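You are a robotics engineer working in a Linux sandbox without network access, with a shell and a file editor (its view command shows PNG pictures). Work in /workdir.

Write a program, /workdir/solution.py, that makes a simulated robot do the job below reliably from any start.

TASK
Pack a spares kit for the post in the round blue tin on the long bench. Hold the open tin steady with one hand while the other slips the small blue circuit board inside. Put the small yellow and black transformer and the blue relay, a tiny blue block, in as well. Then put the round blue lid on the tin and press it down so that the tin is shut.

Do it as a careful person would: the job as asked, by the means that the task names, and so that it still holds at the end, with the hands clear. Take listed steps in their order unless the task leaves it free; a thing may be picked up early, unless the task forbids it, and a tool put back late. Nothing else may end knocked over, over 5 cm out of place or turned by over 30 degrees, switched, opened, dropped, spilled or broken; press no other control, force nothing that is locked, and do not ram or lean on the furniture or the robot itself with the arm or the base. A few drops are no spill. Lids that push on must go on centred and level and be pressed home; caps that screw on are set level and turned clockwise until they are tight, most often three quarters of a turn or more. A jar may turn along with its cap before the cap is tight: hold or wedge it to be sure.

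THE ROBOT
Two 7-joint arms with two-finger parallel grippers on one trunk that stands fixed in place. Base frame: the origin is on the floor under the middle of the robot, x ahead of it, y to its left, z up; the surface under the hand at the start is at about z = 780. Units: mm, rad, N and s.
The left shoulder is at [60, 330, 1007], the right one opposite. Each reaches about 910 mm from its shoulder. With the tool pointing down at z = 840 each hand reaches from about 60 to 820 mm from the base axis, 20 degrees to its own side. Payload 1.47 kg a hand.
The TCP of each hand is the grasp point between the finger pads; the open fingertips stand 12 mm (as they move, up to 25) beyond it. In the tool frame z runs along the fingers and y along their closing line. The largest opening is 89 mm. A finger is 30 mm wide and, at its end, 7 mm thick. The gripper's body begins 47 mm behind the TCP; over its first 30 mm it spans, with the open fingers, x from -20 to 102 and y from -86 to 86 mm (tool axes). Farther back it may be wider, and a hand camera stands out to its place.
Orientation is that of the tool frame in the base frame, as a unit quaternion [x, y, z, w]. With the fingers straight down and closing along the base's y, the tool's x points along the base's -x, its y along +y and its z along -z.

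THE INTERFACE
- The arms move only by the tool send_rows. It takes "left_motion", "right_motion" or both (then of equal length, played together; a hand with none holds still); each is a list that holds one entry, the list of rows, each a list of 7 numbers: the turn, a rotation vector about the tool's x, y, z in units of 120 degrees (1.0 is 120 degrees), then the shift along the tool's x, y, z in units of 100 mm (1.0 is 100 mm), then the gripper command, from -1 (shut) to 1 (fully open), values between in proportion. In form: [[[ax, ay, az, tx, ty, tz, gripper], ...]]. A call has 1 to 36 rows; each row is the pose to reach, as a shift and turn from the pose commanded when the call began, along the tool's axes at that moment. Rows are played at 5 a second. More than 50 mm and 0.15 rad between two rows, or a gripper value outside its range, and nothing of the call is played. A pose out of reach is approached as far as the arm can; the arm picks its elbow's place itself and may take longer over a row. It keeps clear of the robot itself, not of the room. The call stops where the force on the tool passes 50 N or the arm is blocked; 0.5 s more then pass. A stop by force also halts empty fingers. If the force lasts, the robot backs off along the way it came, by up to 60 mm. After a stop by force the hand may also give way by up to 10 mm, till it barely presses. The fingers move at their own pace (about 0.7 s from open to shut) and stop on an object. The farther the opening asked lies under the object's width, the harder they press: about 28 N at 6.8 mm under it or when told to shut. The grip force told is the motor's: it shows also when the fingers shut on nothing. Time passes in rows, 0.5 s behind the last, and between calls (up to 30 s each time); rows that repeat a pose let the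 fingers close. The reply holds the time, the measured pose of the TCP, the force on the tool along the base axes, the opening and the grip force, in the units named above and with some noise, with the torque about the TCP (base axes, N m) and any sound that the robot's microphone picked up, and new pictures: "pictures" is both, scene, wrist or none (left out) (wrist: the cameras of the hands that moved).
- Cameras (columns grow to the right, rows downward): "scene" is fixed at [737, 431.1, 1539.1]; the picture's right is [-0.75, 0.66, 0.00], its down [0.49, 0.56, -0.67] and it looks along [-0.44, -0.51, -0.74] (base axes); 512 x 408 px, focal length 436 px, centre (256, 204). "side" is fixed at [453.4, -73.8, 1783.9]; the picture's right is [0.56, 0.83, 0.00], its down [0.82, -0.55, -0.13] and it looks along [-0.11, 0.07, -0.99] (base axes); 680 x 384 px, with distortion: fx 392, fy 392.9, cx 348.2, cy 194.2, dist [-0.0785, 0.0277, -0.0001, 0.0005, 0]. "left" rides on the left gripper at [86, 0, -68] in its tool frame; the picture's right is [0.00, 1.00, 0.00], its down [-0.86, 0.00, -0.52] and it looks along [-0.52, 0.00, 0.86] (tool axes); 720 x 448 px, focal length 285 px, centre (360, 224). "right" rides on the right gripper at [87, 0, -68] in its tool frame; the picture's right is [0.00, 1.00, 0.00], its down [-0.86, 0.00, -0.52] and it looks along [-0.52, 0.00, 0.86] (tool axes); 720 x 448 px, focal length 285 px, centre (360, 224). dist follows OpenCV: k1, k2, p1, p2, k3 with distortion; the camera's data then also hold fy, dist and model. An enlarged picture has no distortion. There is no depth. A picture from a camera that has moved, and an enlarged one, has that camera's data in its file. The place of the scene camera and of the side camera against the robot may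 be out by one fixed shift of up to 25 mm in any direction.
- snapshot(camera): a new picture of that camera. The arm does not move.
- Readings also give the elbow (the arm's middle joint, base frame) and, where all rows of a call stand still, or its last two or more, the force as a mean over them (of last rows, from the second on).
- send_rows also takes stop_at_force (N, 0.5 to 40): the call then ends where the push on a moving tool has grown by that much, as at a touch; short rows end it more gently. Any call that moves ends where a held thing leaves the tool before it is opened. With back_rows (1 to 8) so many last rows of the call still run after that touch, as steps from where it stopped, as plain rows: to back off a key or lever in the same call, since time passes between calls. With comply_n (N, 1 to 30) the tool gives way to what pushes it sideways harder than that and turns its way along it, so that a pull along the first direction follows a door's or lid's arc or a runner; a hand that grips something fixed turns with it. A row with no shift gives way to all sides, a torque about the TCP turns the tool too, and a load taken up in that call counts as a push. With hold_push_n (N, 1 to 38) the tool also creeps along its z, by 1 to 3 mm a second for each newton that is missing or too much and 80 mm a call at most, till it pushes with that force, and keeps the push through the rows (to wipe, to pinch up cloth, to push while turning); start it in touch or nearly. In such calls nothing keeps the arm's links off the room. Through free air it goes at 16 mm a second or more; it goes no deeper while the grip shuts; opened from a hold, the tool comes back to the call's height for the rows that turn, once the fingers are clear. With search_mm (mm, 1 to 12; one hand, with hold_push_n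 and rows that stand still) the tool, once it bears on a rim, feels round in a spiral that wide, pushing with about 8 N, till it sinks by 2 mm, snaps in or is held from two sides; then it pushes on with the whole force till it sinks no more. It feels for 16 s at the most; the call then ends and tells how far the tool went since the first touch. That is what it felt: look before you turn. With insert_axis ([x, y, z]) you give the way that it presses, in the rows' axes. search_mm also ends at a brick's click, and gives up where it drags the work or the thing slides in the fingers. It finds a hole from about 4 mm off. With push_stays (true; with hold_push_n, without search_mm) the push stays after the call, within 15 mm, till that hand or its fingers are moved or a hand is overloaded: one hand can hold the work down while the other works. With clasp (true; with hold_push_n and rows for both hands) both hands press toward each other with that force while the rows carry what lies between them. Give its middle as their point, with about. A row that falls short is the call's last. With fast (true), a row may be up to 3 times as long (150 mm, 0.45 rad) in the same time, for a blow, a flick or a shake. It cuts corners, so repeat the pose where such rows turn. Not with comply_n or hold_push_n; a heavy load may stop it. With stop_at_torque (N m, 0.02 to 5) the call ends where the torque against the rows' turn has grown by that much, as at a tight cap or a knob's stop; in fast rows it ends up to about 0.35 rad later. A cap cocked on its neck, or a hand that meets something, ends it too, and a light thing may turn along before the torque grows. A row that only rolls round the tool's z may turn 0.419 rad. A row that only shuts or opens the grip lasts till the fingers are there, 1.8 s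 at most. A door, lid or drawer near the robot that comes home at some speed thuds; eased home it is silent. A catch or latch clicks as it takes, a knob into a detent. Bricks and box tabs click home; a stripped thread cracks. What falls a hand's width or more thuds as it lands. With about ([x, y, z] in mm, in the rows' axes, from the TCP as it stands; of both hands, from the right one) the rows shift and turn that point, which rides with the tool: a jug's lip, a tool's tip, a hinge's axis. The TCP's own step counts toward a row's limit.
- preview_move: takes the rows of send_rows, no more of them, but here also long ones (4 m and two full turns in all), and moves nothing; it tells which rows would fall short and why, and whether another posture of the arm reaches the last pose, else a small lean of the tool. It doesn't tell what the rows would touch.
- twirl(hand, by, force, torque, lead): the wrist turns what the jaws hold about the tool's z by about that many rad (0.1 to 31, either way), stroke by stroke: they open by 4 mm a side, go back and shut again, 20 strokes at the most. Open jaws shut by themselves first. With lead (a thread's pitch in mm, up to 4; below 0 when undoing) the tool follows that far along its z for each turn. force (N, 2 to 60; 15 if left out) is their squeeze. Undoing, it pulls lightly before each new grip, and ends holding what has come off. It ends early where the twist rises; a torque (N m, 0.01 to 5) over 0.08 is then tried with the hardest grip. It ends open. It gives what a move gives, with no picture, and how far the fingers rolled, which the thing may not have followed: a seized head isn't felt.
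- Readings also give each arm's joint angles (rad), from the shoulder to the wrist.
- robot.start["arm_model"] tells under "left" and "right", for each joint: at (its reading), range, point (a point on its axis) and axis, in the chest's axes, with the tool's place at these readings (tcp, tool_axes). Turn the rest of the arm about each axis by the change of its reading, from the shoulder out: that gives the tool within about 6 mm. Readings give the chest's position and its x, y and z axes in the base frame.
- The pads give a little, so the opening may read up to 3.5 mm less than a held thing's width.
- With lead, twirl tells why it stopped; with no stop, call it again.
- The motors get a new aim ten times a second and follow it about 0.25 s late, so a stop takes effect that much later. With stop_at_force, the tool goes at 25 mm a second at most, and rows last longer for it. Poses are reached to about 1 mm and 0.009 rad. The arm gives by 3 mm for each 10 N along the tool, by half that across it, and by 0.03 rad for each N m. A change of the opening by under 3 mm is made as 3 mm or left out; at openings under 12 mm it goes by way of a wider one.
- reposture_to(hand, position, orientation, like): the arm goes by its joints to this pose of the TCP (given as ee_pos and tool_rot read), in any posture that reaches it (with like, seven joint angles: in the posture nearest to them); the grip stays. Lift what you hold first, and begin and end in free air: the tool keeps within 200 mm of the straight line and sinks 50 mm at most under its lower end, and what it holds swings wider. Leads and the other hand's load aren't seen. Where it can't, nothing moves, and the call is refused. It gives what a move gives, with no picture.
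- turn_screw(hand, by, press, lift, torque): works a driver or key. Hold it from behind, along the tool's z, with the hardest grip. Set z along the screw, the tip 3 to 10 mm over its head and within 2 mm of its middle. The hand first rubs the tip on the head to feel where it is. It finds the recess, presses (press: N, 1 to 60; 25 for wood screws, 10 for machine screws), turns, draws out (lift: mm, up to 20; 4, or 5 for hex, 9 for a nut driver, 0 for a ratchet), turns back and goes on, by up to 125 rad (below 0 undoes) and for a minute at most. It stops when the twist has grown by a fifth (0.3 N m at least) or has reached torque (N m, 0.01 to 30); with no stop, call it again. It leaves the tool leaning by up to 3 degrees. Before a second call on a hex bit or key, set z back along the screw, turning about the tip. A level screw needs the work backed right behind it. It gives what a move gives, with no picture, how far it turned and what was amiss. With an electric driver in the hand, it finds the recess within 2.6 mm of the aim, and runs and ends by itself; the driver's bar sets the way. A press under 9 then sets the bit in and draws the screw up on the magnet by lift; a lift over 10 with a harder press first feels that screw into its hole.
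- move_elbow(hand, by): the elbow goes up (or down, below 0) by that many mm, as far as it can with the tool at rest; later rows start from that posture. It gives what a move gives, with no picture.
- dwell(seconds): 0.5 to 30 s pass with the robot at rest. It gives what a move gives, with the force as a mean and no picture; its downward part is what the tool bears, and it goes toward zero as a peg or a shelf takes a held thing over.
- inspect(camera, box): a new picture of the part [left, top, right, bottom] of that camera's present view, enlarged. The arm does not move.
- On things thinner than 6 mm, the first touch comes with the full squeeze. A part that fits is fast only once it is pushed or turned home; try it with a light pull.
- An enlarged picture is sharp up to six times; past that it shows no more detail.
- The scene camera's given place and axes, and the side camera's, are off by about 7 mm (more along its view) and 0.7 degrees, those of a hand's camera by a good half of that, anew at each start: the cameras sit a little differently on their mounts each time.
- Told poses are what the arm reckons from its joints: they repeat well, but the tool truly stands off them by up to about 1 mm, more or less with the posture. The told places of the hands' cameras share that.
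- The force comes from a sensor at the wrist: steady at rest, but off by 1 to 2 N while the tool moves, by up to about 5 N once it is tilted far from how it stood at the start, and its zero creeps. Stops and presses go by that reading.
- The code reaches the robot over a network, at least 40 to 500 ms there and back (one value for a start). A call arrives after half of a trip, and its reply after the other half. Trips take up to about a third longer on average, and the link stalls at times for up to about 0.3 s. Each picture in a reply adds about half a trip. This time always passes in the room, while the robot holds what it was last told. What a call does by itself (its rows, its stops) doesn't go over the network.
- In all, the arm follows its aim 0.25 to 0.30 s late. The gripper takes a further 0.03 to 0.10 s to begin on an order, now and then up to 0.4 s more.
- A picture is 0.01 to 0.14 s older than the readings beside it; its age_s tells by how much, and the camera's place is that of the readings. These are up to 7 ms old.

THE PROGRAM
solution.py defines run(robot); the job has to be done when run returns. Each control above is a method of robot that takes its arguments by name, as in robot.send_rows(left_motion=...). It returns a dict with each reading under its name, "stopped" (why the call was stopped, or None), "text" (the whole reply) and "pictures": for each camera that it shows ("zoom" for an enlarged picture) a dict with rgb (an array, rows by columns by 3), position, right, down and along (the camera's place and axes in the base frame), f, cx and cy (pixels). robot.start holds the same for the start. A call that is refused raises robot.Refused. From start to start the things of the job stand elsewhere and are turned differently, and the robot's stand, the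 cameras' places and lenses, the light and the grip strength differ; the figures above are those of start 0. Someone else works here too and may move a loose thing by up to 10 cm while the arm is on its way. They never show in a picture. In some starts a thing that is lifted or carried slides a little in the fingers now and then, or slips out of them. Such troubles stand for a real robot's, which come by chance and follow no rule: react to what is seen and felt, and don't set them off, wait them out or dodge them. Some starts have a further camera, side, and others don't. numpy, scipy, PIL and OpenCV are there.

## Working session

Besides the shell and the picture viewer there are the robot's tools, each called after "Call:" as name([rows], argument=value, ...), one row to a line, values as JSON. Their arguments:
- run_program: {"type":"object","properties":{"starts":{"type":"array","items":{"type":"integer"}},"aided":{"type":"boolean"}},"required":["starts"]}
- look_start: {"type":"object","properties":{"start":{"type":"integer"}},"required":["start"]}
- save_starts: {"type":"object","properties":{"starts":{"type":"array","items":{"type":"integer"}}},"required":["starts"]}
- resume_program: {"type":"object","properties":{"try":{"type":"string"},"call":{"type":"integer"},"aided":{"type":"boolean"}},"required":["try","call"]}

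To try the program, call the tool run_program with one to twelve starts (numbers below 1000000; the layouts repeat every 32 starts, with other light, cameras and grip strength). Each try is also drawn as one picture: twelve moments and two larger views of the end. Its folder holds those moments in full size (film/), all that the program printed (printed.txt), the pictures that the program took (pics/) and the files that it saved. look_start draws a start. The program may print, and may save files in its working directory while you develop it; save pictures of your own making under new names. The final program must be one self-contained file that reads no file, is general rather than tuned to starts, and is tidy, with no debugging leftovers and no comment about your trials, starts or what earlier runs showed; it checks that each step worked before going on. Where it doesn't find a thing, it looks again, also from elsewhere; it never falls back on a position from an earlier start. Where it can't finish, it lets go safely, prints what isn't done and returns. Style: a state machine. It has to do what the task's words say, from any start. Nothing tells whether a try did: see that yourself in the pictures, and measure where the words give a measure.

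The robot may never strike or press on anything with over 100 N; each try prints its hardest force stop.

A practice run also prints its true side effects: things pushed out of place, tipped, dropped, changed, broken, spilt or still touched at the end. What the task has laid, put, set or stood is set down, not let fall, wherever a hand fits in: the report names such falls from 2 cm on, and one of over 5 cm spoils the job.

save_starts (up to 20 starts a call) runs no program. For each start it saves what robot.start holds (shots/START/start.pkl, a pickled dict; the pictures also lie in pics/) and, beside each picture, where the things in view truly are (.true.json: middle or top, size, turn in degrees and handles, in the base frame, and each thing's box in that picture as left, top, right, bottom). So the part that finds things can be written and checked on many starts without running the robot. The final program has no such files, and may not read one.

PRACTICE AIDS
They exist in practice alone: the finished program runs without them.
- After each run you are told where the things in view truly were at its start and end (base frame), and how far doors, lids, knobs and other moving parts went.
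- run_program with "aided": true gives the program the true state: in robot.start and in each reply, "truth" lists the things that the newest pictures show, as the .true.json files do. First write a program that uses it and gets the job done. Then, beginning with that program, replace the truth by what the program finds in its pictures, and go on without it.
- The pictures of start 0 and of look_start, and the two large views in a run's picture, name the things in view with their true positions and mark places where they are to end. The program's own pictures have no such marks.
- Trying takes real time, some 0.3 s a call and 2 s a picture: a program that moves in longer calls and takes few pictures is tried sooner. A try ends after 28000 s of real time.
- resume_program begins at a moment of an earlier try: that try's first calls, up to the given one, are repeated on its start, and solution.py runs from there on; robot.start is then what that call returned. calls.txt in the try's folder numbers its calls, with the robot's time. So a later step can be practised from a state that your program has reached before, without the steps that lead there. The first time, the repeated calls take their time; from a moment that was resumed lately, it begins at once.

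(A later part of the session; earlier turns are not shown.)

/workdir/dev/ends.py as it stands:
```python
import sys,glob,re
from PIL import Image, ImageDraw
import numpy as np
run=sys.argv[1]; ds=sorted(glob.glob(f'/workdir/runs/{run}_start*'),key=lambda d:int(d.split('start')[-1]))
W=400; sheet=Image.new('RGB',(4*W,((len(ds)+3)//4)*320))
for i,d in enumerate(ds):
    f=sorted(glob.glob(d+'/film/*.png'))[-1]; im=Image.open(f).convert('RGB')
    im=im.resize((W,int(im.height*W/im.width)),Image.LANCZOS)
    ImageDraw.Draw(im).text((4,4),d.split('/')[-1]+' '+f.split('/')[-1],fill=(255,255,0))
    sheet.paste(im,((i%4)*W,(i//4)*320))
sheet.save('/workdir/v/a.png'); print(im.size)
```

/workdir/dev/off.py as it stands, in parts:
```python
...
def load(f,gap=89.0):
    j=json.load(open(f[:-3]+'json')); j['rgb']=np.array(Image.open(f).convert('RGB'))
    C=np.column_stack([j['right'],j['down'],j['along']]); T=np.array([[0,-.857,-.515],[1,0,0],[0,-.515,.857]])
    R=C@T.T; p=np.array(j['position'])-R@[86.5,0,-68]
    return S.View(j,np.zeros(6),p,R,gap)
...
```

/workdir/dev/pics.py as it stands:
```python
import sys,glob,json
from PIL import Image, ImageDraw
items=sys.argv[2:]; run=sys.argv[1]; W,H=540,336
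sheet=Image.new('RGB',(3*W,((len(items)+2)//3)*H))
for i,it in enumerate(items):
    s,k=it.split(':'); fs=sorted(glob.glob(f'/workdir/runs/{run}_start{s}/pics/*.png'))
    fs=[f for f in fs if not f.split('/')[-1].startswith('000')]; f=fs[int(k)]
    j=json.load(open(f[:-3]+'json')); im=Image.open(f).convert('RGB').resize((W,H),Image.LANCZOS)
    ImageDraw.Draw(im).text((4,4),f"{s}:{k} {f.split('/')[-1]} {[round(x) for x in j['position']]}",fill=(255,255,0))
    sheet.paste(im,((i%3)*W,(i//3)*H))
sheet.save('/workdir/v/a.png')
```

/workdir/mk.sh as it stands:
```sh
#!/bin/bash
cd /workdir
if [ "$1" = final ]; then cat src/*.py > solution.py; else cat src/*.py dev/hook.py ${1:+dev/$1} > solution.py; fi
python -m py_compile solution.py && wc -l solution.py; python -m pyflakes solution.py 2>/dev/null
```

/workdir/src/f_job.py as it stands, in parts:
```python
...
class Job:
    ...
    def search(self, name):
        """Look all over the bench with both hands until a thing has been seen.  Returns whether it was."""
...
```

```bash
cd /workdir && cat > dev/audit.py <<'E'
import sys,glob,re,ast,numpy as np
GOOD={"board":0.41,"transformer":0.53,"relay":0.56}; N={'timing ':'board','transfo':'transformer','relay':'relay','biscuit':'tin','lid':'lid'}
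errs={}
for run in sys.argv[1:]:
  for d in sorted(glob.glob(f'/workdir/runs/{run}_start*')):
    T={};state='';n=0;cal=0
    for l in open(d+'/dbg.txt'):
        if l.startswith('=='): state=l.split()[1]
        m=re.match(r'\s*(\d+) \d',l)
        if m: n=m.group(1)
        if l.strip().startswith('truth'):
            fresh=set()
            for t in ast.literal_eval(l.strip()[6:]): T[N[t[0]]]=np.array(t[1]); fresh.add(N[t[0]])
            continue
        m=re.match(r'\s+find_(tin|lid|part|held_tin) (\w+ |black block )?\[\s*(\S+)\s+(\S+?)\s*\](.*)',l)
        if not m: continue
        name=(m.group(2) or m.group(1)).strip().replace('held_tin','tin')
        if m.group(1)=='part':
            if name not in GOOD: continue
            mm=float(re.search(r' m(\S+)',m.group(5)).group(1))
            if mm<GOOD[name]*(0.8 if state in('check_part','place_part') else 1): continue
        if name not in T: continue
        e=np.linalg.norm(np.array([float(m.group(3)),float(m.group(4))])-T[name][:2])
        errs.setdefault((name,state),[]).append(e)
        if e>(30 if state in('start','calibrate') else 18): print(d.split('/')[-1],n,state,l.strip()[:70],'true',T[name],'fresh' if name in fresh else 'old')
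for k,v in sorted(errs.items()):
    if k[1] in('pick_part','place_part','hold_tin','pick_lid','check_part'): print(k,len(v),np.percentile(v,[50,95,100]).round(1))
E
python dev/audit.py 031 032
```

```text
('board', 'check_part') 48 [1.3 2.1 2.5]
('board', 'pick_part') 21 [1.2 2.3 2.3]
('board', 'place_part') 32 [1.3 2.1 2.4]
('lid', 'hold_tin') 1 [2.2 2.2 2.2]
('lid', 'pick_lid') 20 [1.4 2.1 4.3]
('lid', 'pick_part') 16 [2.7 5.2 5.4]
('relay', 'check_part') 16 [3.3 7.6 8.2]
('relay', 'hold_tin') 9 [2.3 5.2 5.6]
('relay', 'pick_part') 34 [3.4 5.  5.7]
('tin', 'check_part') 48 [1.3 2.4 2.6]
('tin', 'hold_tin') 54 [1.2 2.6 3.8]
('tin', 'pick_lid') 20 [1.6 2.5 2.6]
('tin', 'pick_part') 9 [2.4 4.  4. ]
('tin', 'place_part') 49 [1.2 2.7 3.5]
('transformer', 'check_part') 32 [1.6 3.4 4.1]
('transformer', 'hold_tin') 6 [1.6 3.1 3.2]
('transformer', 'pick_part') 30 [1.5 3.3 3.5]
('transformer', 'place_part') 16 [1.3 2.9 3. ]
```

Call:
run_program(starts=[152,153,154,155,156,157,158,159,166,167,170,188], aided=true)

```text
start 152: the program ran to its end; ended at 448 s after 234 calls; force stops 0; side effects: none; picture: runs/033_start152/film.png
truly, at the start (base frame, mm): timing board middle [665.0, -134.0, 786.0], turned -59.0 degrees; biscuit tin middle [453.0, -170.0, 822.0], turned 180.0 degrees; transformer middle [481.0, 9.0, 795.0], turned 138.0 degrees; relay middle [660.0, -305.0, 790.0], turned -168.0 degrees; lid middle [450.0, 150.0, 797.0], turned -180.0 degrees; yellow pot middle [450.0, -340.0, 830.0], turned -180.0 degrees
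truly, at the end (base frame, mm): timing board middle [463.0, -196.0, 790.0], turned -68.0 degrees; biscuit tin middle [450.0, -168.0, 822.0], turned 177.0 degrees; transformer middle [431.0, -120.0, 799.0], turned -68.0 degrees; relay middle [400.0, -188.0, 794.0], turned -158.0 degrees; yellow pot middle [450.0, -340.0, 830.0], turned -180.0 degrees; lid middle [450.0, -168.0, 869.0], turned -180.0 degrees
place_part (board): it slipped out of the fingers
place_part (transformer): it slipped out of the fingers
place_part (transformer): it slipped out of the fingers
The kit is packed and the tin is shut.

start 153: the program ran to its end; ended at 300 s after 150 calls; force stops 0; side effects: none; picture: runs/033_start153/film.png
truly, at the start (base frame, mm): timing board middle [600.0, -24.0, 786.0], turned 57.0 degrees; biscuit tin middle [356.0, -68.0, 822.0], turned 56.0 degrees; transformer middle [603.0, 143.0, 795.0], turned 96.0 degrees; relay middle [564.0, -201.0, 790.0], turned 128.0 degrees; lid middle [400.0, 200.0, 797.0], turned 180.0 degrees; yellow pot middle [400.0, -290.0, 830.0], turned 180.0 degrees
truly, at the end (base frame, mm): timing board middle [369.0, -41.0, 790.0], turned -103.0 degrees; biscuit tin middle [362.0, -68.0, 822.0], turned 55.0 degrees; transformer middle [349.0, -119.0, 799.0], turned -103.0 degrees; relay middle [309.0, -59.0, 794.0], turned 171.0 degrees; yellow pot middle [400.0, -290.0, 830.0], turned 180.0 degrees; power board middle [540.0, -580.0, 813.0], turned -87.0 degrees; timing board middle [430.0, -760.0, 806.0], turned -85.0 degrees
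The kit is packed and the tin is shut.

start 154: the program ran to its end; ended at 401 s after 214 calls; force stops 0; side effects: none; picture: runs/033_start154/film.png
truly, at the start (base frame, mm): timing board middle [623.0, -53.0, 786.0], turned -41.0 degrees; biscuit tin middle [368.0, -99.0, 822.0], turned -174.0 degrees; transformer middle [649.0, 91.0, 795.0], turned -28.0 degrees; relay middle [647.0, -150.0, 790.0], turned -73.0 degrees; lid middle [400.0, 200.0, 797.0], turned 180.0 degrees; yellow pot middle [400.0, -290.0, 830.0], turned 180.0 degrees
truly, at the end (base frame, mm): timing board middle [459.0, -89.0, 788.0], turned -110.0 degrees; biscuit tin middle [449.0, -114.0, 822.0], turned -170.0 degrees; transformer middle [433.0, -164.0, 799.0], turned 71.0 degrees; relay middle [396.0, -103.0, 794.0], turned 169.0 degrees; yellow pot middle [400.0, -290.0, 830.0], turned 180.0 degrees; power board middle [540.0, -580.0, 813.0], turned -87.0 degrees; timing board middle [430.0, -760.0, 806.0], turned -85.0 degrees
place_part (board): it slipped out of the fingers
hold_tin (board): a finger met something above the rim
The kit is packed and the tin is shut.

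start 155: the program ran to its end; ended at 299 s after 161 calls; force stops 0; side effects: none; picture: runs/033_start155/film.png
truly, at the start (base frame, mm): timing board middle [620.0, -251.0, 786.0], turned -67.0 degrees; biscuit tin middle [361.0, -102.0, 822.0], turned -179.0 degrees; transformer middle [595.0, 15.0, 795.0], turned -161.0 degrees; relay middle [503.0, -254.0, 790.0], turned 158.0 degrees; lid middle [400.0, 200.0, 797.0], turned 180.0 degrees; timing board middle [430.0, -760.0, 806.0], turned -85.0 degrees; power board middle [540.0, -580.0, 813.0], turned -87.0 degrees; television chassis middle [520.0, -760.0, 815.0], turned -90.0 degrees; main board middle [560.0, -800.0, 808.0], turned -94.0 degrees; television speaker middle [420.0, -960.0, 814.0], turned -100.0 degrees
truly, at the end (base frame, mm): timing board middle [364.0, -129.0, 790.0], turned -93.0 degrees; biscuit tin middle [364.0, -100.0, 822.0], turned -179.0 degrees; transformer middle [366.0, -49.0, 799.0], turned 88.0 degrees; relay middle [311.0, -98.0, 794.0], turned 178.0 degrees; yellow pot middle [400.0, -290.0, 830.0], turned 180.0 degrees; power board middle [540.0, -580.0, 813.0], turned -87.0 degrees; timing board middle [430.0, -760.0, 806.0], turned -85.0 degrees
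The kit is packed and the tin is shut.

start 156: the program ran to its end; ended at 356 s after 172 calls; force stops 0; side effects: none; picture: runs/033_start156/film.png
truly, at the start (base frame, mm): timing board middle [650.0, -50.0, 786.0], turned 180.0 degrees; biscuit tin middle [413.0, -88.0, 822.0], turned 135.0 degrees; transformer middle [683.0, -147.0, 795.0], turned 119.0 degrees; relay middle [661.0, 12.0, 790.0], turned 43.0 degrees; yellow pot middle [450.0, -290.0, 830.0], turned 180.0 degrees; lid middle [450.0, 200.0, 797.0], turned 180.0 degrees
truly, at the end (base frame, mm): timing board middle [429.0, -62.0, 790.0], turned -110.0 degrees; biscuit tin middle [417.0, -88.0, 822.0], turned 135.0 degrees; transformer middle [395.0, -133.0, 799.0], turned -116.0 degrees; relay middle [370.0, -73.0, 794.0], turned -16.0 degrees; yellow pot middle [450.0, -290.0, 830.0], turned 180.0 degrees
The kit is packed and the tin is shut.

start 157: the program ran to its end; ended at 274 s after 149 calls; force stops 0; side effects: none; picture: runs/033_start157/film.png
truly, at the start (base frame, mm): timing board middle [523.0, -290.0, 786.0], turned 2.0 degrees; biscuit tin middle [321.0, -150.0, 822.0], turned 84.0 degrees; transformer middle [579.0, 27.0, 795.0], turned -104.0 degrees; relay middle [480.0, -222.0, 790.0], turned -105.0 degrees; yellow pot middle [350.0, -340.0, 830.0], turned 180.0 degrees; lid middle [350.0, 150.0, 797.0], turned 180.0 degrees
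truly, at the end (base frame, mm): timing board middle [334.0, -178.0, 790.0], turned -86.0 degrees; biscuit tin middle [333.0, -149.0, 822.0], turned 88.0 degrees; transformer middle [329.0, -98.0, 799.0], turned 94.0 degrees; relay middle [381.0, -138.0, 794.0], turned -76.0 degrees; yellow pot middle [350.0, -340.0, 830.0], turned 180.0 degrees; power board middle [490.0, -630.0, 813.0], turned -87.0 degrees; lid middle [333.0, -149.0, 869.0], turned 180.0 degrees
The kit is packed and the tin is shut.

start 158: the program ran to its end; ended at 333 s after 182 calls; force stops 0; side effects: none; picture: runs/033_start158/film.png
truly, at the start (base frame, mm): timing board middle [620.0, -97.0, 786.0], turned -11.0 degrees; biscuit tin middle [348.0, -108.0, 822.0], turned -87.0 degrees; transformer middle [554.0, 55.0, 795.0], turned -60.0 degrees; relay middle [571.0, -228.0, 790.0], turned -143.0 degrees; lid middle [400.0, 200.0, 797.0], turned 180.0 degrees; yellow pot middle [400.0, -290.0, 830.0], turned 180.0 degrees
truly, at the end (base frame, mm): timing board middle [361.0, -80.0, 790.0], turned 73.0 degrees; biscuit tin middle [352.0, -109.0, 822.0], turned -87.0 degrees; transformer middle [338.0, -159.0, 799.0], turned 73.0 degrees; relay middle [300.0, -97.0, 794.0], turned 167.0 degrees; yellow pot middle [400.0, -290.0, 830.0], turned 180.0 degrees; power board middle [540.0, -580.0, 813.0], turned -87.0 degrees; timing board middle [430.0, -760.0, 806.0], turned -85.0 degrees; lid middle [352.0, -109.0, 869.0], turned -180.0 degrees
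The kit is packed and the tin is shut.

start 159: the program ran to its end; ended at 291 s after 158 calls; force stops 0; side effects: none; picture: runs/033_start159/film.png
truly, at the start (base frame, mm): timing board middle [598.0, -60.0, 786.0], turned -97.0 degrees; biscuit tin middle [426.0, -102.0, 822.0], turned 12.0 degrees; transformer middle [640.0, 124.0, 795.0], turned 88.0 degrees; relay middle [602.0, -247.0, 790.0], turned 99.0 degrees; yellow pot middle [450.0, -290.0, 830.0], turned -180.0 degrees; lid middle [450.0, 200.0, 797.0], turned -180.0 degrees
truly, at the end (base frame, mm): timing board middle [417.0, -69.0, 790.0], turned 100.0 degrees; biscuit tin middle [424.0, -101.0, 822.0], turned 16.0 degrees; transformer middle [434.0, -150.0, 799.0], turned -80.0 degrees; relay middle [370.0, -112.0, 794.0], turned -168.0 degrees; yellow pot middle [450.0, -290.0, 830.0], turned -180.0 degrees
The kit is packed and the tin is shut.

start 166: the program ran to its end; ended at 337 s after 171 calls; force stops 0; side effects: none; picture: runs/033_start166/film.png
truly, at the start (base frame, mm): timing board middle [560.0, -98.0, 786.0], turned 148.0 degrees; biscuit tin middle [339.0, -166.0, 822.0], turned 9.0 degrees; transformer middle [636.0, 28.0, 795.0], turned 73.0 degrees; relay middle [481.0, -182.0, 790.0], turned 120.0 degrees; lid middle [400.0, 150.0, 797.0], turned 180.0 degrees; yellow pot middle [400.0, -340.0, 830.0], turned 180.0 degrees
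truly, at the end (base frame, mm): timing board middle [353.0, -137.0, 790.0], turned -111.0 degrees; biscuit tin middle [341.0, -166.0, 822.0], turned 10.0 degrees; transformer middle [325.0, -211.0, 799.0], turned -110.0 degrees; relay middle [295.0, -156.0, 794.0], turned 80.0 degrees; yellow pot middle [400.0, -340.0, 830.0], turned 180.0 degrees; lid middle [341.0, -166.0, 869.0], turned 180.0 degrees; power board middle [540.0, -630.0, 813.0], turned -87.0 degrees
place_part (transformer): it slipped out of the fingers
The kit is packed and the tin is shut.

start 167: the program ran to its end; ended at 342 s after 180 calls; force stops 0; side effects: none; picture: runs/033_start167/film.png
truly, at the start (base frame, mm): timing board middle [625.0, -47.0, 786.0], turned -174.0 degrees; biscuit tin middle [403.0, -30.0, 822.0], turned -141.0 degrees; transformer middle [686.0, 96.0, 795.0], turned -2.0 degrees; relay middle [648.0, 17.0, 790.0], turned -30.0 degrees; lid middle [450.0, 250.0, 797.0], turned 180.0 degrees; yellow pot middle [450.0, -240.0, 830.0], turned 180.0 degrees
truly, at the end (base frame, mm): timing board middle [415.0, -2.0, 790.0], turned -107.0 degrees; biscuit tin middle [408.0, -29.0, 822.0], turned -138.0 degrees; transformer middle [394.0, -78.0, 799.0], turned -107.0 degrees; relay middle [461.0, -45.0, 794.0], turned -17.0 degrees; yellow pot middle [450.0, -240.0, 830.0], turned 180.0 degrees; timing board middle [480.0, -710.0, 806.0], turned -85.0 degrees; lid middle [408.0, -29.0, 869.0], turned 180.0 degrees; power board middle [590.0, -530.0, 813.0], turned -87.0 degrees
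pick_part (board): a finger met something on the way down
The kit is packed and the tin is shut.

start 170: the program ran to its end; ended at 301 s after 152 calls; force stops 0; side effects: none; picture: runs/033_start170/film.png
truly, at the start (base frame, mm): timing board middle [548.0, 128.0, 786.0], turned -86.0 degrees; biscuit tin middle [420.0, -113.0, 822.0], turned -85.0 degrees; transformer middle [638.0, 114.0, 795.0], turned 134.0 degrees; relay middle [554.0, -236.0, 790.0], turned 63.0 degrees; yellow pot middle [400.0, -290.0, 830.0], turned -180.0 degrees; lid middle [400.0, 200.0, 797.0], turned -180.0 degrees
truly, at the end (base frame, mm): timing board middle [438.0, -87.0, 790.0], turned 69.0 degrees; biscuit tin middle [428.0, -114.0, 822.0], turned -87.0 degrees; transformer middle [411.0, -163.0, 799.0], turned -111.0 degrees; relay middle [382.0, -96.0, 794.0], turned -20.0 degrees; yellow pot middle [400.0, -290.0, 830.0], turned -180.0 degrees; power board middle [540.0, -580.0, 813.0], turned -87.0 degrees; timing board middle [430.0, -760.0, 806.0], turned -85.0 degrees
The kit is packed and the tin is shut.

start 188: the program ran to its end; ended at 354 s after 177 calls; force stops 0; side effects: none; picture: runs/033_start188/film.png
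truly, at the start (base frame, mm): timing board middle [650.0, -50.0, 786.0], turned 180.0 degrees; biscuit tin middle [413.0, -88.0, 822.0], turned 135.0 degrees; transformer middle [683.0, -147.0, 795.0], turned 119.0 degrees; relay middle [661.0, 12.0, 790.0], turned 43.0 degrees; lid middle [450.0, 200.0, 797.0], turned 180.0 degrees; yellow pot middle [450.0, -290.0, 830.0], turned 180.0 degrees
truly, at the end (base frame, mm): timing board middle [430.0, -60.0, 790.0], turned -110.0 degrees; biscuit tin middle [419.0, -87.0, 822.0], turned 134.0 degrees; transformer middle [406.0, -135.0, 799.0], turned -106.0 degrees; relay middle [373.0, -71.0, 794.0], turned -16.0 degrees; yellow pot middle [450.0, -290.0, 830.0], turned 180.0 degrees
The kit is packed and the tin is shut.
```

```bash
cd /workdir && python dev/audit.py 033 | grep -v "^(" ; python dev/ends.py 033; grep -n -B14 "met something above the rim" runs/033_start154/dbg.txt | cut -c1-210; echo; grep -n -B16 "met something on the way" runs/033_start167/dbg.txt | cut -c1-210
```

```text
(400, 250)
187-       plan_grasp right [493.2  38.2 800.8] [29.5  0.   0. ] op80.0 w60.0 sc15.9 room29.8 awkFalse
188-== hold_tin board
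189- 80 149.0 send_ l n3 fNone p[ 385.9   17.7 1000.8] a[170.7  -0.    0.2] F[ 0.3 -0.1  0. ] g88.8   
190- 81 153.7 send_ l n20 fNone p[ 297.1  258.  1076.9] a[-43.7   0.2   0.2] F[ 0.5  0.  -0.4] g88.8   
191- 82 155.5 send_ l n6 fNone p[ 270.4  330.5 1100.6] a[-0.1 -0.3 -0.1] F[0.3 0.2 0. ] g88.8   
192- 83 159.2 send_ r n11 fNone p[ 366.7 -100.7  969.6] a[37.   0.4 -0. ] F[-0.2  0.1 -0.1] g88.4   
193- 84 159.2 snaps r n0 fNone p[ 366.7 -100.7  969.6] a[37.   0.4 -0. ] F[-0.2  0.1 -0.1] g88.4   
194-      truth [('timing ', [493.0, 40.0, 784.0], -152.0, 177), ('biscuit', [366.0, -99.0, 822.0], -173.0, 0), ('transfo', [649.0, 91.0, 795.0], -28.0, 0), ('relay', [647.0, -150.0, 790.0], -73.0, 0), ('lid', 
195-       find_tin [367.4 -98.8] s0.99
196-       find_tin [367.4 -98.8] s0.99
197-       find_part pot [ 402.8 -294.5] yaw23 m0.64 size[ 76.  76. 100.]
198-       plan_hold right [ 352.9 -193.2  868. ] [-8.7  0.   0. ] op30.0 w5.0 sc34.0 room0.0 awkFalse
199- 85 162.4 send_ r n7 fNone p[ 352.7 -192.4  920.7] a[-8.5 -0.   0. ] F[0.1 0.2 0. ] g30.4   
200- 86 164.7 send_ r n11 f4.0 p[ 353.2 -193.1  890. ] a[-8.6  0.1  0.1] F[1.1 0.1 0.9] g30.4   stopped in row 8 (right hand): the force on the tool changed by as much as was asked; the commanded pose now lies 
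201:!! SETBACK a finger met something above the rim

111- 44 80.3 snaps r n0 fNone p[617.6 -49.  920.4] a[ 6.5 -0.  -0.1] F[0.3 0.2 0.1] g88.8   
112-      truth [('timing ', [625.0, -47.0, 786.0], -174.0, 0), ('biscuit', [406.0, -29.0, 822.0], -139.0, 0), ('transfo', [686.0, 96.0, 795.0], -2.0, 0), ('relay', [648.0, 17.0, 790.0], -30.0, 0), ('lid', [450
113-       find_lid [449.5 252. ]
114-       find_part board [624.1 -46.2] yaw186 m0.78 size[100.  60.  12.]
115-       find_part transformer [685.2  95.5] yaw358 m0.84 size[42. 34. 30.]
116-       find_part relay [644.5  19.7] yaw152 m0.88 size[28. 16. 20.]
117-       plan_grasp right [617.2 -46.9 800.8] [365.5   0.    0. ] op80.0 w60.0 sc14.4 room10.6 awkFalse
118- 45 82.7 send_ r n1 fNone p[617.2 -47.4 920.4] a[ 5.5 -0.  -0.1] F[0.3 0.1 0.1] g79.9   
119- 46 87.4 send_ r n20 f4.0 p[617.7 -46.9 823.3] a[ 5.5 -0.  -0.1] F[0.5 0.3 0.4] g79.9   
120- 47 89.0 send_ r n4 f4.0 p[617.  -47.2 802.7] a[ 5.4 -0.  -0.1] F[0.1 0.  0.1] g79.9   
121- 48 90.9 send_ r n13 f3.0 p[617.3 -46.8 799.8] a[ 5.4 -0.  -0.2] F[ 0.1 -0.2  0.9] g79.9   stopped in row 7 (right hand): the force on the tool changed by as much as was asked; the commanded pose now lies o
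122- 49 92.2 send_ r n3 fNone p[617.1 -46.9 804.4] a[ 5.5 -0.  -0.1] F[ 0.2  0.  -0.1] g79.9   
123- 50 92.2 snaps r n0 fNone p[617.1 -46.9 804.4] a[ 5.5 -0.  -0.1] F[ 0.2  0.  -0.1] g79.9   
124-      truth [('timing ', [592.0, -103.0, 786.0], -173.0, 0), ('biscuit', [406.0, -29.0, 822.0], -139.0, 0), ('transfo', [686.0, 96.0, 795.0], -2.0, 0), ('relay', [648.0, 17.0, 790.0], -30.0, 0), ('lid', [45
125-       find_part relay [645.4  19.3] yaw148 m0.93 size[28. 16. 20.]
126- 51 94.1 send_ r n3 fNone p[617.1 -47.  804.2] a[ 5.4 -0.  -0.1] F[0.3 0.1 0. ] g79.9   
127:!! SETBACK a finger met something on the way down
```

View /workdir/v/a.png

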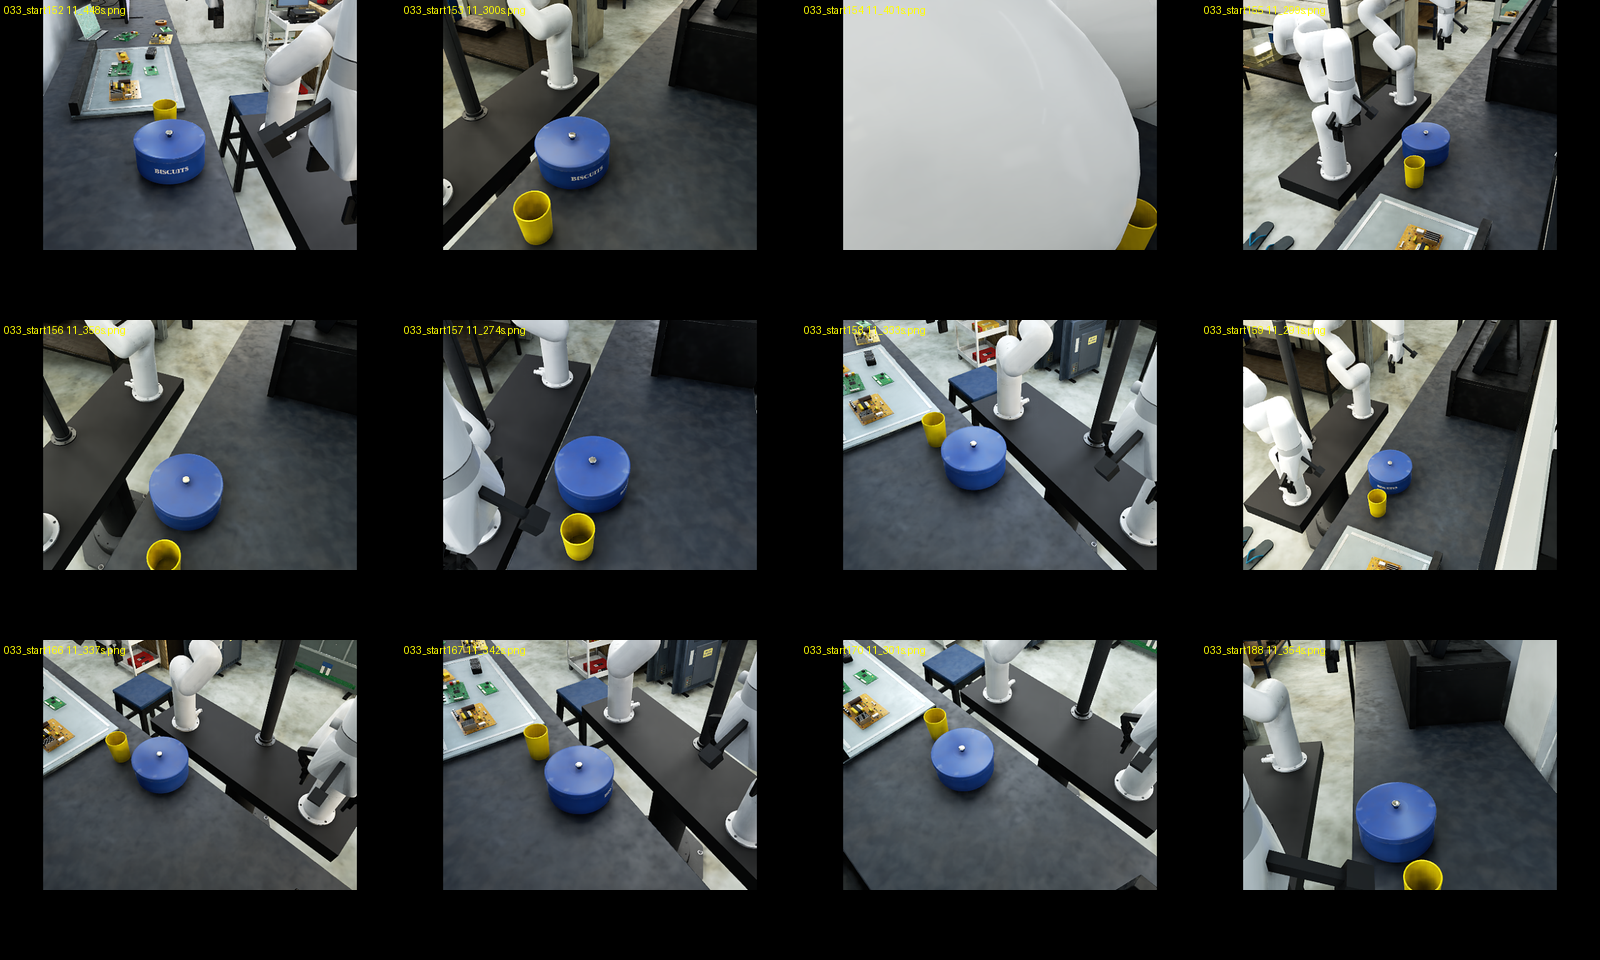

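```bash
cd /workdir && grep "find_tilted_lid\|snap[^s]" runs/033_start154/dbg.txt | cut -c1-220; tail -8 runs/033_start154/dbg.txt | grep truth | cut -c1-330; ./mk.sh final; cp -r src dev/src_v5; awk 'length>120{print FILENAME": "FNR}' solution.py; grep -c "truth\|open(" solution.py; md5sum solution.py
```

```text
184 356.6 send_ l n3 fNone p[ 449.8 -114.9  899.2] a[-49.2   1.1  -0.1] F[0.  0.3 0. ] g44.8  snap 
       find_tilted_lid [ 449.9 -114.8  854.6] [0.003 0.002 1.   ] 1.00
      truth [('timing ', [459.0, -89.0, 788.0], -110.0, 177), ('biscuit', [449.0, -114.0, 822.0], -170.0, 0), ('transfo', [433.0, -164.0, 799.0], 71.0, 0), ('relay', [396.0, -103.0, 794.0], 169.0, 0), ('lid', [449.0, -114.0, 869.0], -180.0, 0)]
      truth [('timing ', [459.0, -89.0, 788.0], -110.0, 177), ('biscuit', [449.0, -114.0, 822.0], -170.0, 0), ('transfo', [433.0, -164.0, 799.0], 71.0, 0), ('relay', [396.0, -103.0, 794.0], 169.0, 0), ('lid', [449.0, -114.0, 869.0], -180.0, 0)]
1586 solution.py
0
17024db1a27a910a2b744ba667dd1af0  solution.py
```

Call:
run_program(starts=[1004,2029,3086,4111,5136,6161,7186,8211,9236,10261,11286,12311])

```text
start 1004: the program ran to its end; ended at 295 s after 154 calls; force stops 0; side effects: none; picture: runs/034_start1004/film.png
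truly, at the start (base frame, mm): timing board middle [627.0, -70.0, 786.0], turned -43.0 degrees; biscuit tin middle [344.0, -67.0, 822.0], turned -18.0 degrees; transformer middle [589.0, 79.0, 795.0], turned -54.0 degrees; relay middle [514.0, -59.0, 790.0], turned -13.0 degrees; yellow pot middle [400.0, -240.0, 830.0], turned 180.0 degrees; lid middle [400.0, 250.0, 797.0], turned 180.0 degrees
truly, at the end (base frame, mm): timing board middle [355.0, -39.0, 790.0], turned 75.0 degrees; biscuit tin middle [347.0, -67.0, 822.0], turned -18.0 degrees; transformer middle [334.0, -115.0, 799.0], turned 75.0 degrees; relay middle [300.0, -61.0, 794.0], turned -7.0 degrees; yellow pot middle [400.0, -240.0, 830.0], turned 180.0 degrees; power board middle [540.0, -530.0, 813.0], turned -87.0 degrees; timing board middle [430.0, -710.0, 806.0], turned -85.0 degrees
The kit is packed and the tin is shut.

start 2029: the program ran to its end; ended at 308 s after 169 calls; force stops 0; side effects: none; picture: runs/034_start2029/film.png
truly, at the start (base frame, mm): timing board middle [622.0, -203.0, 786.0], turned 10.0 degrees; biscuit tin middle [355.0, -46.0, 822.0], turned 149.0 degrees; transformer middle [545.0, 119.0, 795.0], turned 26.0 degrees; relay middle [556.0, -125.0, 790.0], turned 94.0 degrees; yellow pot middle [400.0, -240.0, 830.0], turned 180.0 degrees; lid middle [400.0, 250.0, 797.0], turned 180.0 degrees
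truly, at the end (base frame, mm): timing board middle [364.0, -71.0, 790.0], turned -86.0 degrees; biscuit tin middle [362.0, -41.0, 822.0], turned 150.0 degrees; transformer middle [354.0, 11.0, 799.0], turned -82.0 degrees; relay middle [416.0, -36.0, 794.0], turned 4.0 degrees; yellow pot middle [400.0, -240.0, 830.0], turned 180.0 degrees; power board middle [540.0, -530.0, 813.0], turned -87.0 degrees; timing board middle [430.0, -710.0, 806.0], turned -85.0 degrees; lid middle [362.0, -41.0, 869.0], turned 178.0 degrees
fit_lid (lid): it slipped out of the fingers
The kit is packed and the tin is shut.

start 3086: the program ran to its end; ended at 388 s after 211 calls; force stops 0; side effects: none; picture: runs/034_start3086/film.png
truly, at the start (base frame, mm): timing board middle [554.0, -100.0, 786.0], turned 102.0 degrees; biscuit tin middle [359.0, -42.0, 822.0], turned 171.0 degrees; transformer middle [520.0, 73.0, 795.0], turned 109.0 degrees; relay middle [460.0, -219.0, 790.0], turned 6.0 degrees; yellow pot middle [350.0, -290.0, 830.0], turned 180.0 degrees; lid middle [350.0, 200.0, 797.0], turned 180.0 degrees
truly, at the end (base frame, mm): timing board middle [377.0, -67.0, 790.0], turned -77.0 degrees; biscuit tin middle [370.0, -38.0, 822.0], turned 175.0 degrees; transformer middle [363.0, 11.0, 799.0], turned 100.0 degrees; relay middle [321.0, -49.0, 794.0], turned 13.0 degrees; yellow pot middle [350.0, -291.0, 830.0], turned -180.0 degrees; power board middle [490.0, -580.0, 813.0], turned -87.0 degrees; timing board middle [380.0, -760.0, 806.0], turned -85.0 degrees; lid middle [370.0, -39.0, 869.0], turned 180.0 degrees
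pick_part (relay): a finger met something on the way down
pick_part (relay): a finger met something on the way down
The kit is packed and the tin is shut.

start 4111: the program ran to its end; ended at 300 s after 151 calls; force stops 0; side effects: none; picture: runs/034_start4111/film.png
truly, at the start (base frame, mm): timing board middle [626.0, -60.0, 786.0], turned 167.0 degrees; biscuit tin middle [376.0, -112.0, 822.0], turned 107.0 degrees; transformer middle [548.0, 41.0, 795.0], turned -21.0 degrees; relay middle [569.0, -266.0, 790.0], turned -120.0 degrees; yellow pot middle [400.0, -340.0, 830.0], turned 180.0 degrees; lid middle [400.0, 150.0, 797.0], turned 180.0 degrees
truly, at the end (base frame, mm): timing board middle [385.0, -84.0, 790.0], turned -105.0 degrees; biscuit tin middle [379.0, -111.0, 822.0], turned 108.0 degrees; transformer middle [366.0, -162.0, 799.0], turned 75.0 degrees; relay middle [327.0, -96.0, 794.0], turned 165.0 degrees; yellow pot middle [400.0, -340.0, 830.0], turned 180.0 degrees; power board middle [540.0, -630.0, 813.0], turned -87.0 degrees
The kit is packed and the tin is shut.

start 5136: the program ran to its end; ended at 300 s after 156 calls; force stops 0; side effects: none; picture: runs/034_start5136/film.png
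truly, at the start (base frame, mm): timing board middle [553.0, -192.0, 786.0], turned -79.0 degrees; biscuit tin middle [305.0, -48.0, 822.0], turned 172.0 degrees; transformer middle [554.0, 36.0, 795.0], turned 104.0 degrees; relay middle [454.0, -76.0, 790.0], turned 78.0 degrees; lid middle [350.0, 200.0, 797.0], turned 180.0 degrees; yellow pot middle [350.0, -290.0, 830.0], turned 180.0 degrees
truly, at the end (base frame, mm): timing board middle [315.0, -76.0, 790.0], turned 98.0 degrees; biscuit tin middle [315.0, -46.0, 822.0], turned 175.0 degrees; transformer middle [312.0, 3.0, 799.0], turned 93.0 degrees; relay middle [362.0, -38.0, 794.0], turned 98.0 degrees; yellow pot middle [350.0, -290.0, 830.0], turned 180.0 degrees; power board middle [490.0, -580.0, 813.0], turned -87.0 degrees; timing board middle [380.0, -760.0, 806.0], turned -85.0 degrees; lid middle [314.0, -47.0, 869.0], turned -180.0 degrees
The kit is packed and the tin is shut.

start 6161: the program ran to its end; ended at 275 s after 155 calls; force stops 0; side effects: none; picture: runs/034_start6161/film.png
truly, at the start (base frame, mm): timing board middle [628.0, -125.0, 786.0], turned 137.0 degrees; biscuit tin middle [354.0, -137.0, 822.0], turned 81.0 degrees; transformer middle [631.0, 20.0, 795.0], turned -19.0 degrees; relay middle [622.0, -286.0, 790.0], turned -139.0 degrees; yellow pot middle [400.0, -340.0, 830.0], turned 180.0 degrees; lid middle [400.0, 150.0, 797.0], turned 180.0 degrees
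truly, at the end (base frame, mm): timing board middle [356.0, -161.0, 790.0], turned 84.0 degrees; biscuit tin middle [360.0, -133.0, 822.0], turned 82.0 degrees; transformer middle [365.0, -82.0, 799.0], turned -97.0 degrees; relay middle [306.0, -127.0, 794.0], turned 174.0 degrees; yellow pot middle [400.0, -340.0, 830.0], turned 180.0 degrees; lid middle [360.0, -133.0, 869.0], turned 180.0 degrees; power board middle [540.0, -630.0, 813.0], turned -87.0 degrees
The kit is packed and the tin is shut.

start 7186: the program ran to its end; ended at 382 s after 180 calls; force stops 0; side effects: none; picture: runs/034_start7186/film.png
truly, at the start (base frame, mm): timing board middle [624.0, 101.0, 786.0], turned 69.0 degrees; biscuit tin middle [380.0, -30.0, 822.0], turned 180.0 degrees; transformer middle [533.0, 84.0, 795.0], turned 14.0 degrees; relay middle [519.0, -114.0, 790.0], turned 104.0 degrees; yellow pot middle [400.0, -240.0, 830.0], turned 180.0 degrees; lid middle [400.0, 250.0, 797.0], turned 180.0 degrees
truly, at the end (base frame, mm): timing board middle [400.0, -6.0, 790.0], turned -109.0 degrees; biscuit tin middle [390.0, -32.0, 822.0], turned 177.0 degrees; transformer middle [366.0, -74.0, 799.0], turned 151.0 degrees; relay middle [345.0, -18.0, 794.0], turned -18.0 degrees; yellow pot middle [400.0, -240.0, 830.0], turned 180.0 degrees; power board middle [540.0, -530.0, 813.0], turned -87.0 degrees; timing board middle [430.0, -710.0, 806.0], turned -85.0 degrees; lid middle [389.0, -32.0, 869.0], turned -179.0 degrees
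place_part (transformer): it slipped out of the fingers
fit_lid (lid): it slipped out of the fingers
The kit is packed and the tin is shut.

start 8211: the program ran to its end; ended at 354 s after 192 calls; force stops 0; side effects: none; picture: runs/034_start8211/film.png
truly, at the start (base frame, mm): timing board middle [678.0, 11.0, 786.0], turned 55.0 degrees; biscuit tin middle [475.0, -64.0, 822.0], turned -19.0 degrees; transformer middle [598.0, 190.0, 795.0], turned 86.0 degrees; relay middle [649.0, -92.0, 790.0], turned -40.0 degrees; yellow pot middle [450.0, -240.0, 830.0], turned 180.0 degrees; lid middle [450.0, 250.0, 797.0], turned 180.0 degrees
truly, at the end (base frame, mm): timing board middle [489.0, -34.0, 790.0], turned 76.0 degrees; biscuit tin middle [481.0, -62.0, 822.0], turned -20.0 degrees; transformer middle [470.0, -110.0, 805.0], turned -63.0 degrees; relay middle [434.0, -54.0, 794.0], turned -8.0 degrees; yellow pot middle [450.0, -240.0, 830.0], turned 180.0 degrees; timing board middle [480.0, -710.0, 806.0], turned -85.0 degrees; power board middle [590.0, -530.0, 813.0], turned -87.0 degrees
shift_part (board): it slipped out of the fingers
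place_part (transformer): it slipped out of the fingers
The kit is packed and the tin is shut.

start 9236: the program ran to its end; ended at 341 s after 182 calls; force stops 0; side effects: none; picture: runs/034_start9236/film.png
truly, at the start (base frame, mm): timing board middle [602.0, -42.0, 786.0], turned 122.0 degrees; biscuit tin middle [361.0, -48.0, 822.0], turned -66.0 degrees; transformer middle [649.0, 163.0, 795.0], turned 75.0 degrees; relay middle [644.0, -155.0, 790.0], turned 59.0 degrees; yellow pot middle [400.0, -240.0, 830.0], turned 180.0 degrees; lid middle [400.0, 250.0, 797.0], turned 180.0 degrees
truly, at the end (base frame, mm): timing board middle [371.0, -19.0, 790.0], turned -101.0 degrees; biscuit tin middle [364.0, -47.0, 822.0], turned -66.0 degrees; transformer middle [353.0, -101.0, 799.0], turned -102.0 degrees; relay middle [316.0, -40.0, 800.0], turned -93.0 degrees; yellow pot middle [400.0, -240.0, 830.0], turned 180.0 degrees; power board middle [540.0, -530.0, 813.0], turned -87.0 degrees; timing board middle [430.0, -710.0, 806.0], turned -85.0 degrees
place_part (relay): it slipped out of the fingers
place_part (relay): it slipped out of the fingers
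The kit is packed and the tin is shut.

start 10261: the program ran to its end; ended at 277 s after 154 calls; force stops 0; side effects: none; picture: runs/034_start10261/film.png
truly, at the start (base frame, mm): timing board middle [604.0, -45.0, 786.0], turned 137.0 degrees; biscuit tin middle [386.0, -5.0, 822.0], turned -153.0 degrees; transformer middle [543.0, 165.0, 795.0], turned -105.0 degrees; relay middle [615.0, -172.0, 790.0], turned 77.0 degrees; lid middle [400.0, 250.0, 797.0], turned 180.0 degrees; yellow pot middle [400.0, -240.0, 830.0], turned 180.0 degrees
truly, at the end (base frame, mm): timing board middle [387.0, -32.0, 790.0], turned 96.0 degrees; biscuit tin middle [387.0, -1.0, 822.0], turned -154.0 degrees; transformer middle [383.0, 49.0, 799.0], turned -86.0 degrees; relay middle [437.0, 23.0, 794.0], turned 25.0 degrees; yellow pot middle [400.0, -240.0, 830.0], turned 180.0 degrees; power board middle [540.0, -530.0, 813.0], turned -87.0 degrees; timing board middle [430.0, -710.0, 806.0], turned -85.0 degrees; lid middle [387.0, -1.0, 869.0], turned 180.0 degrees
The kit is packed and the tin is shut.

start 11286: the program ran to its end; ended at 626 s after 307 calls; force stops 0; side effects: none; picture: runs/034_start11286/film.png
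truly, at the start (base frame, mm): timing board middle [592.0, 32.0, 786.0], turned -66.0 degrees; biscuit tin middle [302.0, -96.0, 822.0], turned 69.0 degrees; transformer middle [589.0, 142.0, 795.0], turned -41.0 degrees; relay middle [480.0, -71.0, 790.0], turned 123.0 degrees; yellow pot middle [350.0, -290.0, 830.0], turned 180.0 degrees; lid middle [350.0, 200.0, 797.0], turned 180.0 degrees
truly, at the end (base frame, mm): timing board middle [316.0, -72.0, 790.0], turned 69.0 degrees; biscuit tin middle [306.0, -100.0, 822.0], turned 68.0 degrees; transformer middle [287.0, -151.0, 799.0], turned 69.0 degrees; relay middle [255.0, -81.0, 794.0], turned 159.0 degrees; yellow pot middle [350.0, -290.0, 830.0], turned 180.0 degrees; power board middle [490.0, -580.0, 813.0], turned -87.0 degrees; timing board middle [380.0, -760.0, 806.0], turned -85.0 degrees; lid middle [306.0, -100.0, 869.0], turned -179.0 degrees
place_part (board): it slipped out of the fingers
place_part (board): it slipped out of the fingers
The kit is packed and the tin is shut.

start 12311: the program ran to its end; ended at 264 s after 149 calls; force stops 0; side effects: none; picture: runs/034_start12311/film.png
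truly, at the start (base frame, mm): timing board middle [656.0, -128.0, 786.0], turned -36.0 degrees; biscuit tin middle [418.0, -46.0, 822.0], turned -101.0 degrees; transformer middle [619.0, 20.0, 795.0], turned 77.0 degrees; relay middle [562.0, 91.0, 790.0], turned 60.0 degrees; yellow pot middle [450.0, -240.0, 830.0], turned 180.0 degrees; lid middle [450.0, 250.0, 797.0], turned 180.0 degrees
truly, at the end (base frame, mm): timing board middle [413.0, -71.0, 790.0], turned -91.0 degrees; biscuit tin middle [416.0, -43.0, 822.0], turned -104.0 degrees; transformer middle [419.0, 7.0, 799.0], turned -91.0 degrees; relay middle [472.0, -35.0, 794.0], turned 9.0 degrees; yellow pot middle [450.0, -240.0, 830.0], turned 180.0 degrees; timing board middle [480.0, -710.0, 806.0], turned -85.0 degrees; power board middle [590.0, -530.0, 813.0], turned -87.0 degrees
The kit is packed and the tin is shut.
```

```bash
cd /workdir && python dev/ends.py 034; python - <<'E'
import glob,json
for s in (3086,):
    fs=[f for f in sorted(glob.glob(f'/workdir/runs/034_start{s}/pics/*.json')) if not f.split('/')[-1].startswith('000')]
    print(s,[(i,f.split('/')[-1][:5],[round(x) for x in json.load(open(f))['position']]) for i,f in enumerate(fs) if i>19])
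E
```

```text
(400, 250)
3086 [(20, '093_l', [548, -14, 986]), (21, '098_l', [550, -14, 884]), (22, '102_l', [422, -106, 1038]), (23, '112_l', [423, -105, 1037]), (24, '117_r', [540, -211, 988]), (25, '122_r', [543, -209, 882]), (26, '125_r', [543, -209, 989]), (27, '129_r', [372, -302, 985]), (28, '138_l', [334, 150, 1188]), (29, '140_l', [372, -302, 1004]), (30, '143_l', [453, -237, 1018]), (31, '146_l', [377, -303, 986]), (32, '156_l', [333, 151, 1188]), (33, '160_l', [374, -278, 1017]), (34, '162_l', [456, -237, 1017]), (35, '167_l', [372, -279, 911]), (36, '177_l', [486, -236, 1018]), (37, '183_r', [566, -189, 989]), (38, '187_r', [566, -186, 885]), (39, '191_r', [427, 21, 1039]), (40, '200_r', [427, 20, 1039]), (41, '206_l', [423, -104, 1040]), (42, '208_l', [408, 134, 1009]), (43, '215_l', [424, -105, 1020]), (44, '244_r', [323, 73, 1138]), (45, '246_r', [474, -87, 1139])]
```

View /workdir/v/a.png

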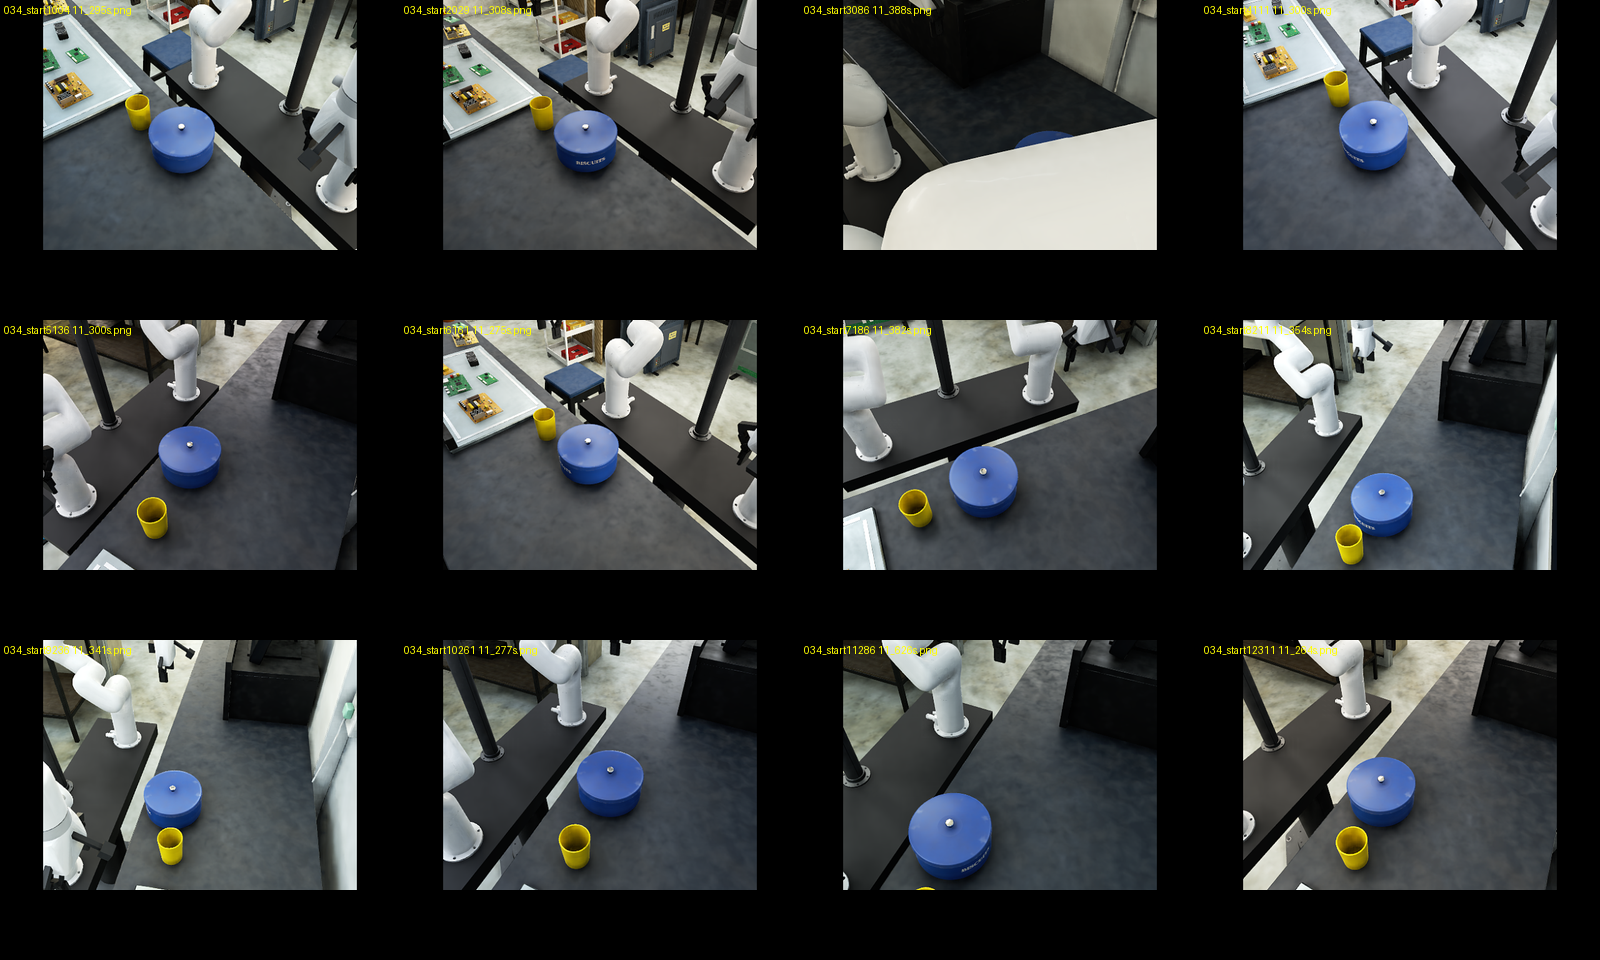

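```bash
cd /workdir && python dev/pics.py 034 3086:24 3086:25 3086:26 3086:27 3086:29 3086:30 3086:31 3086:34 3086:35
```

```text
(no output)
```

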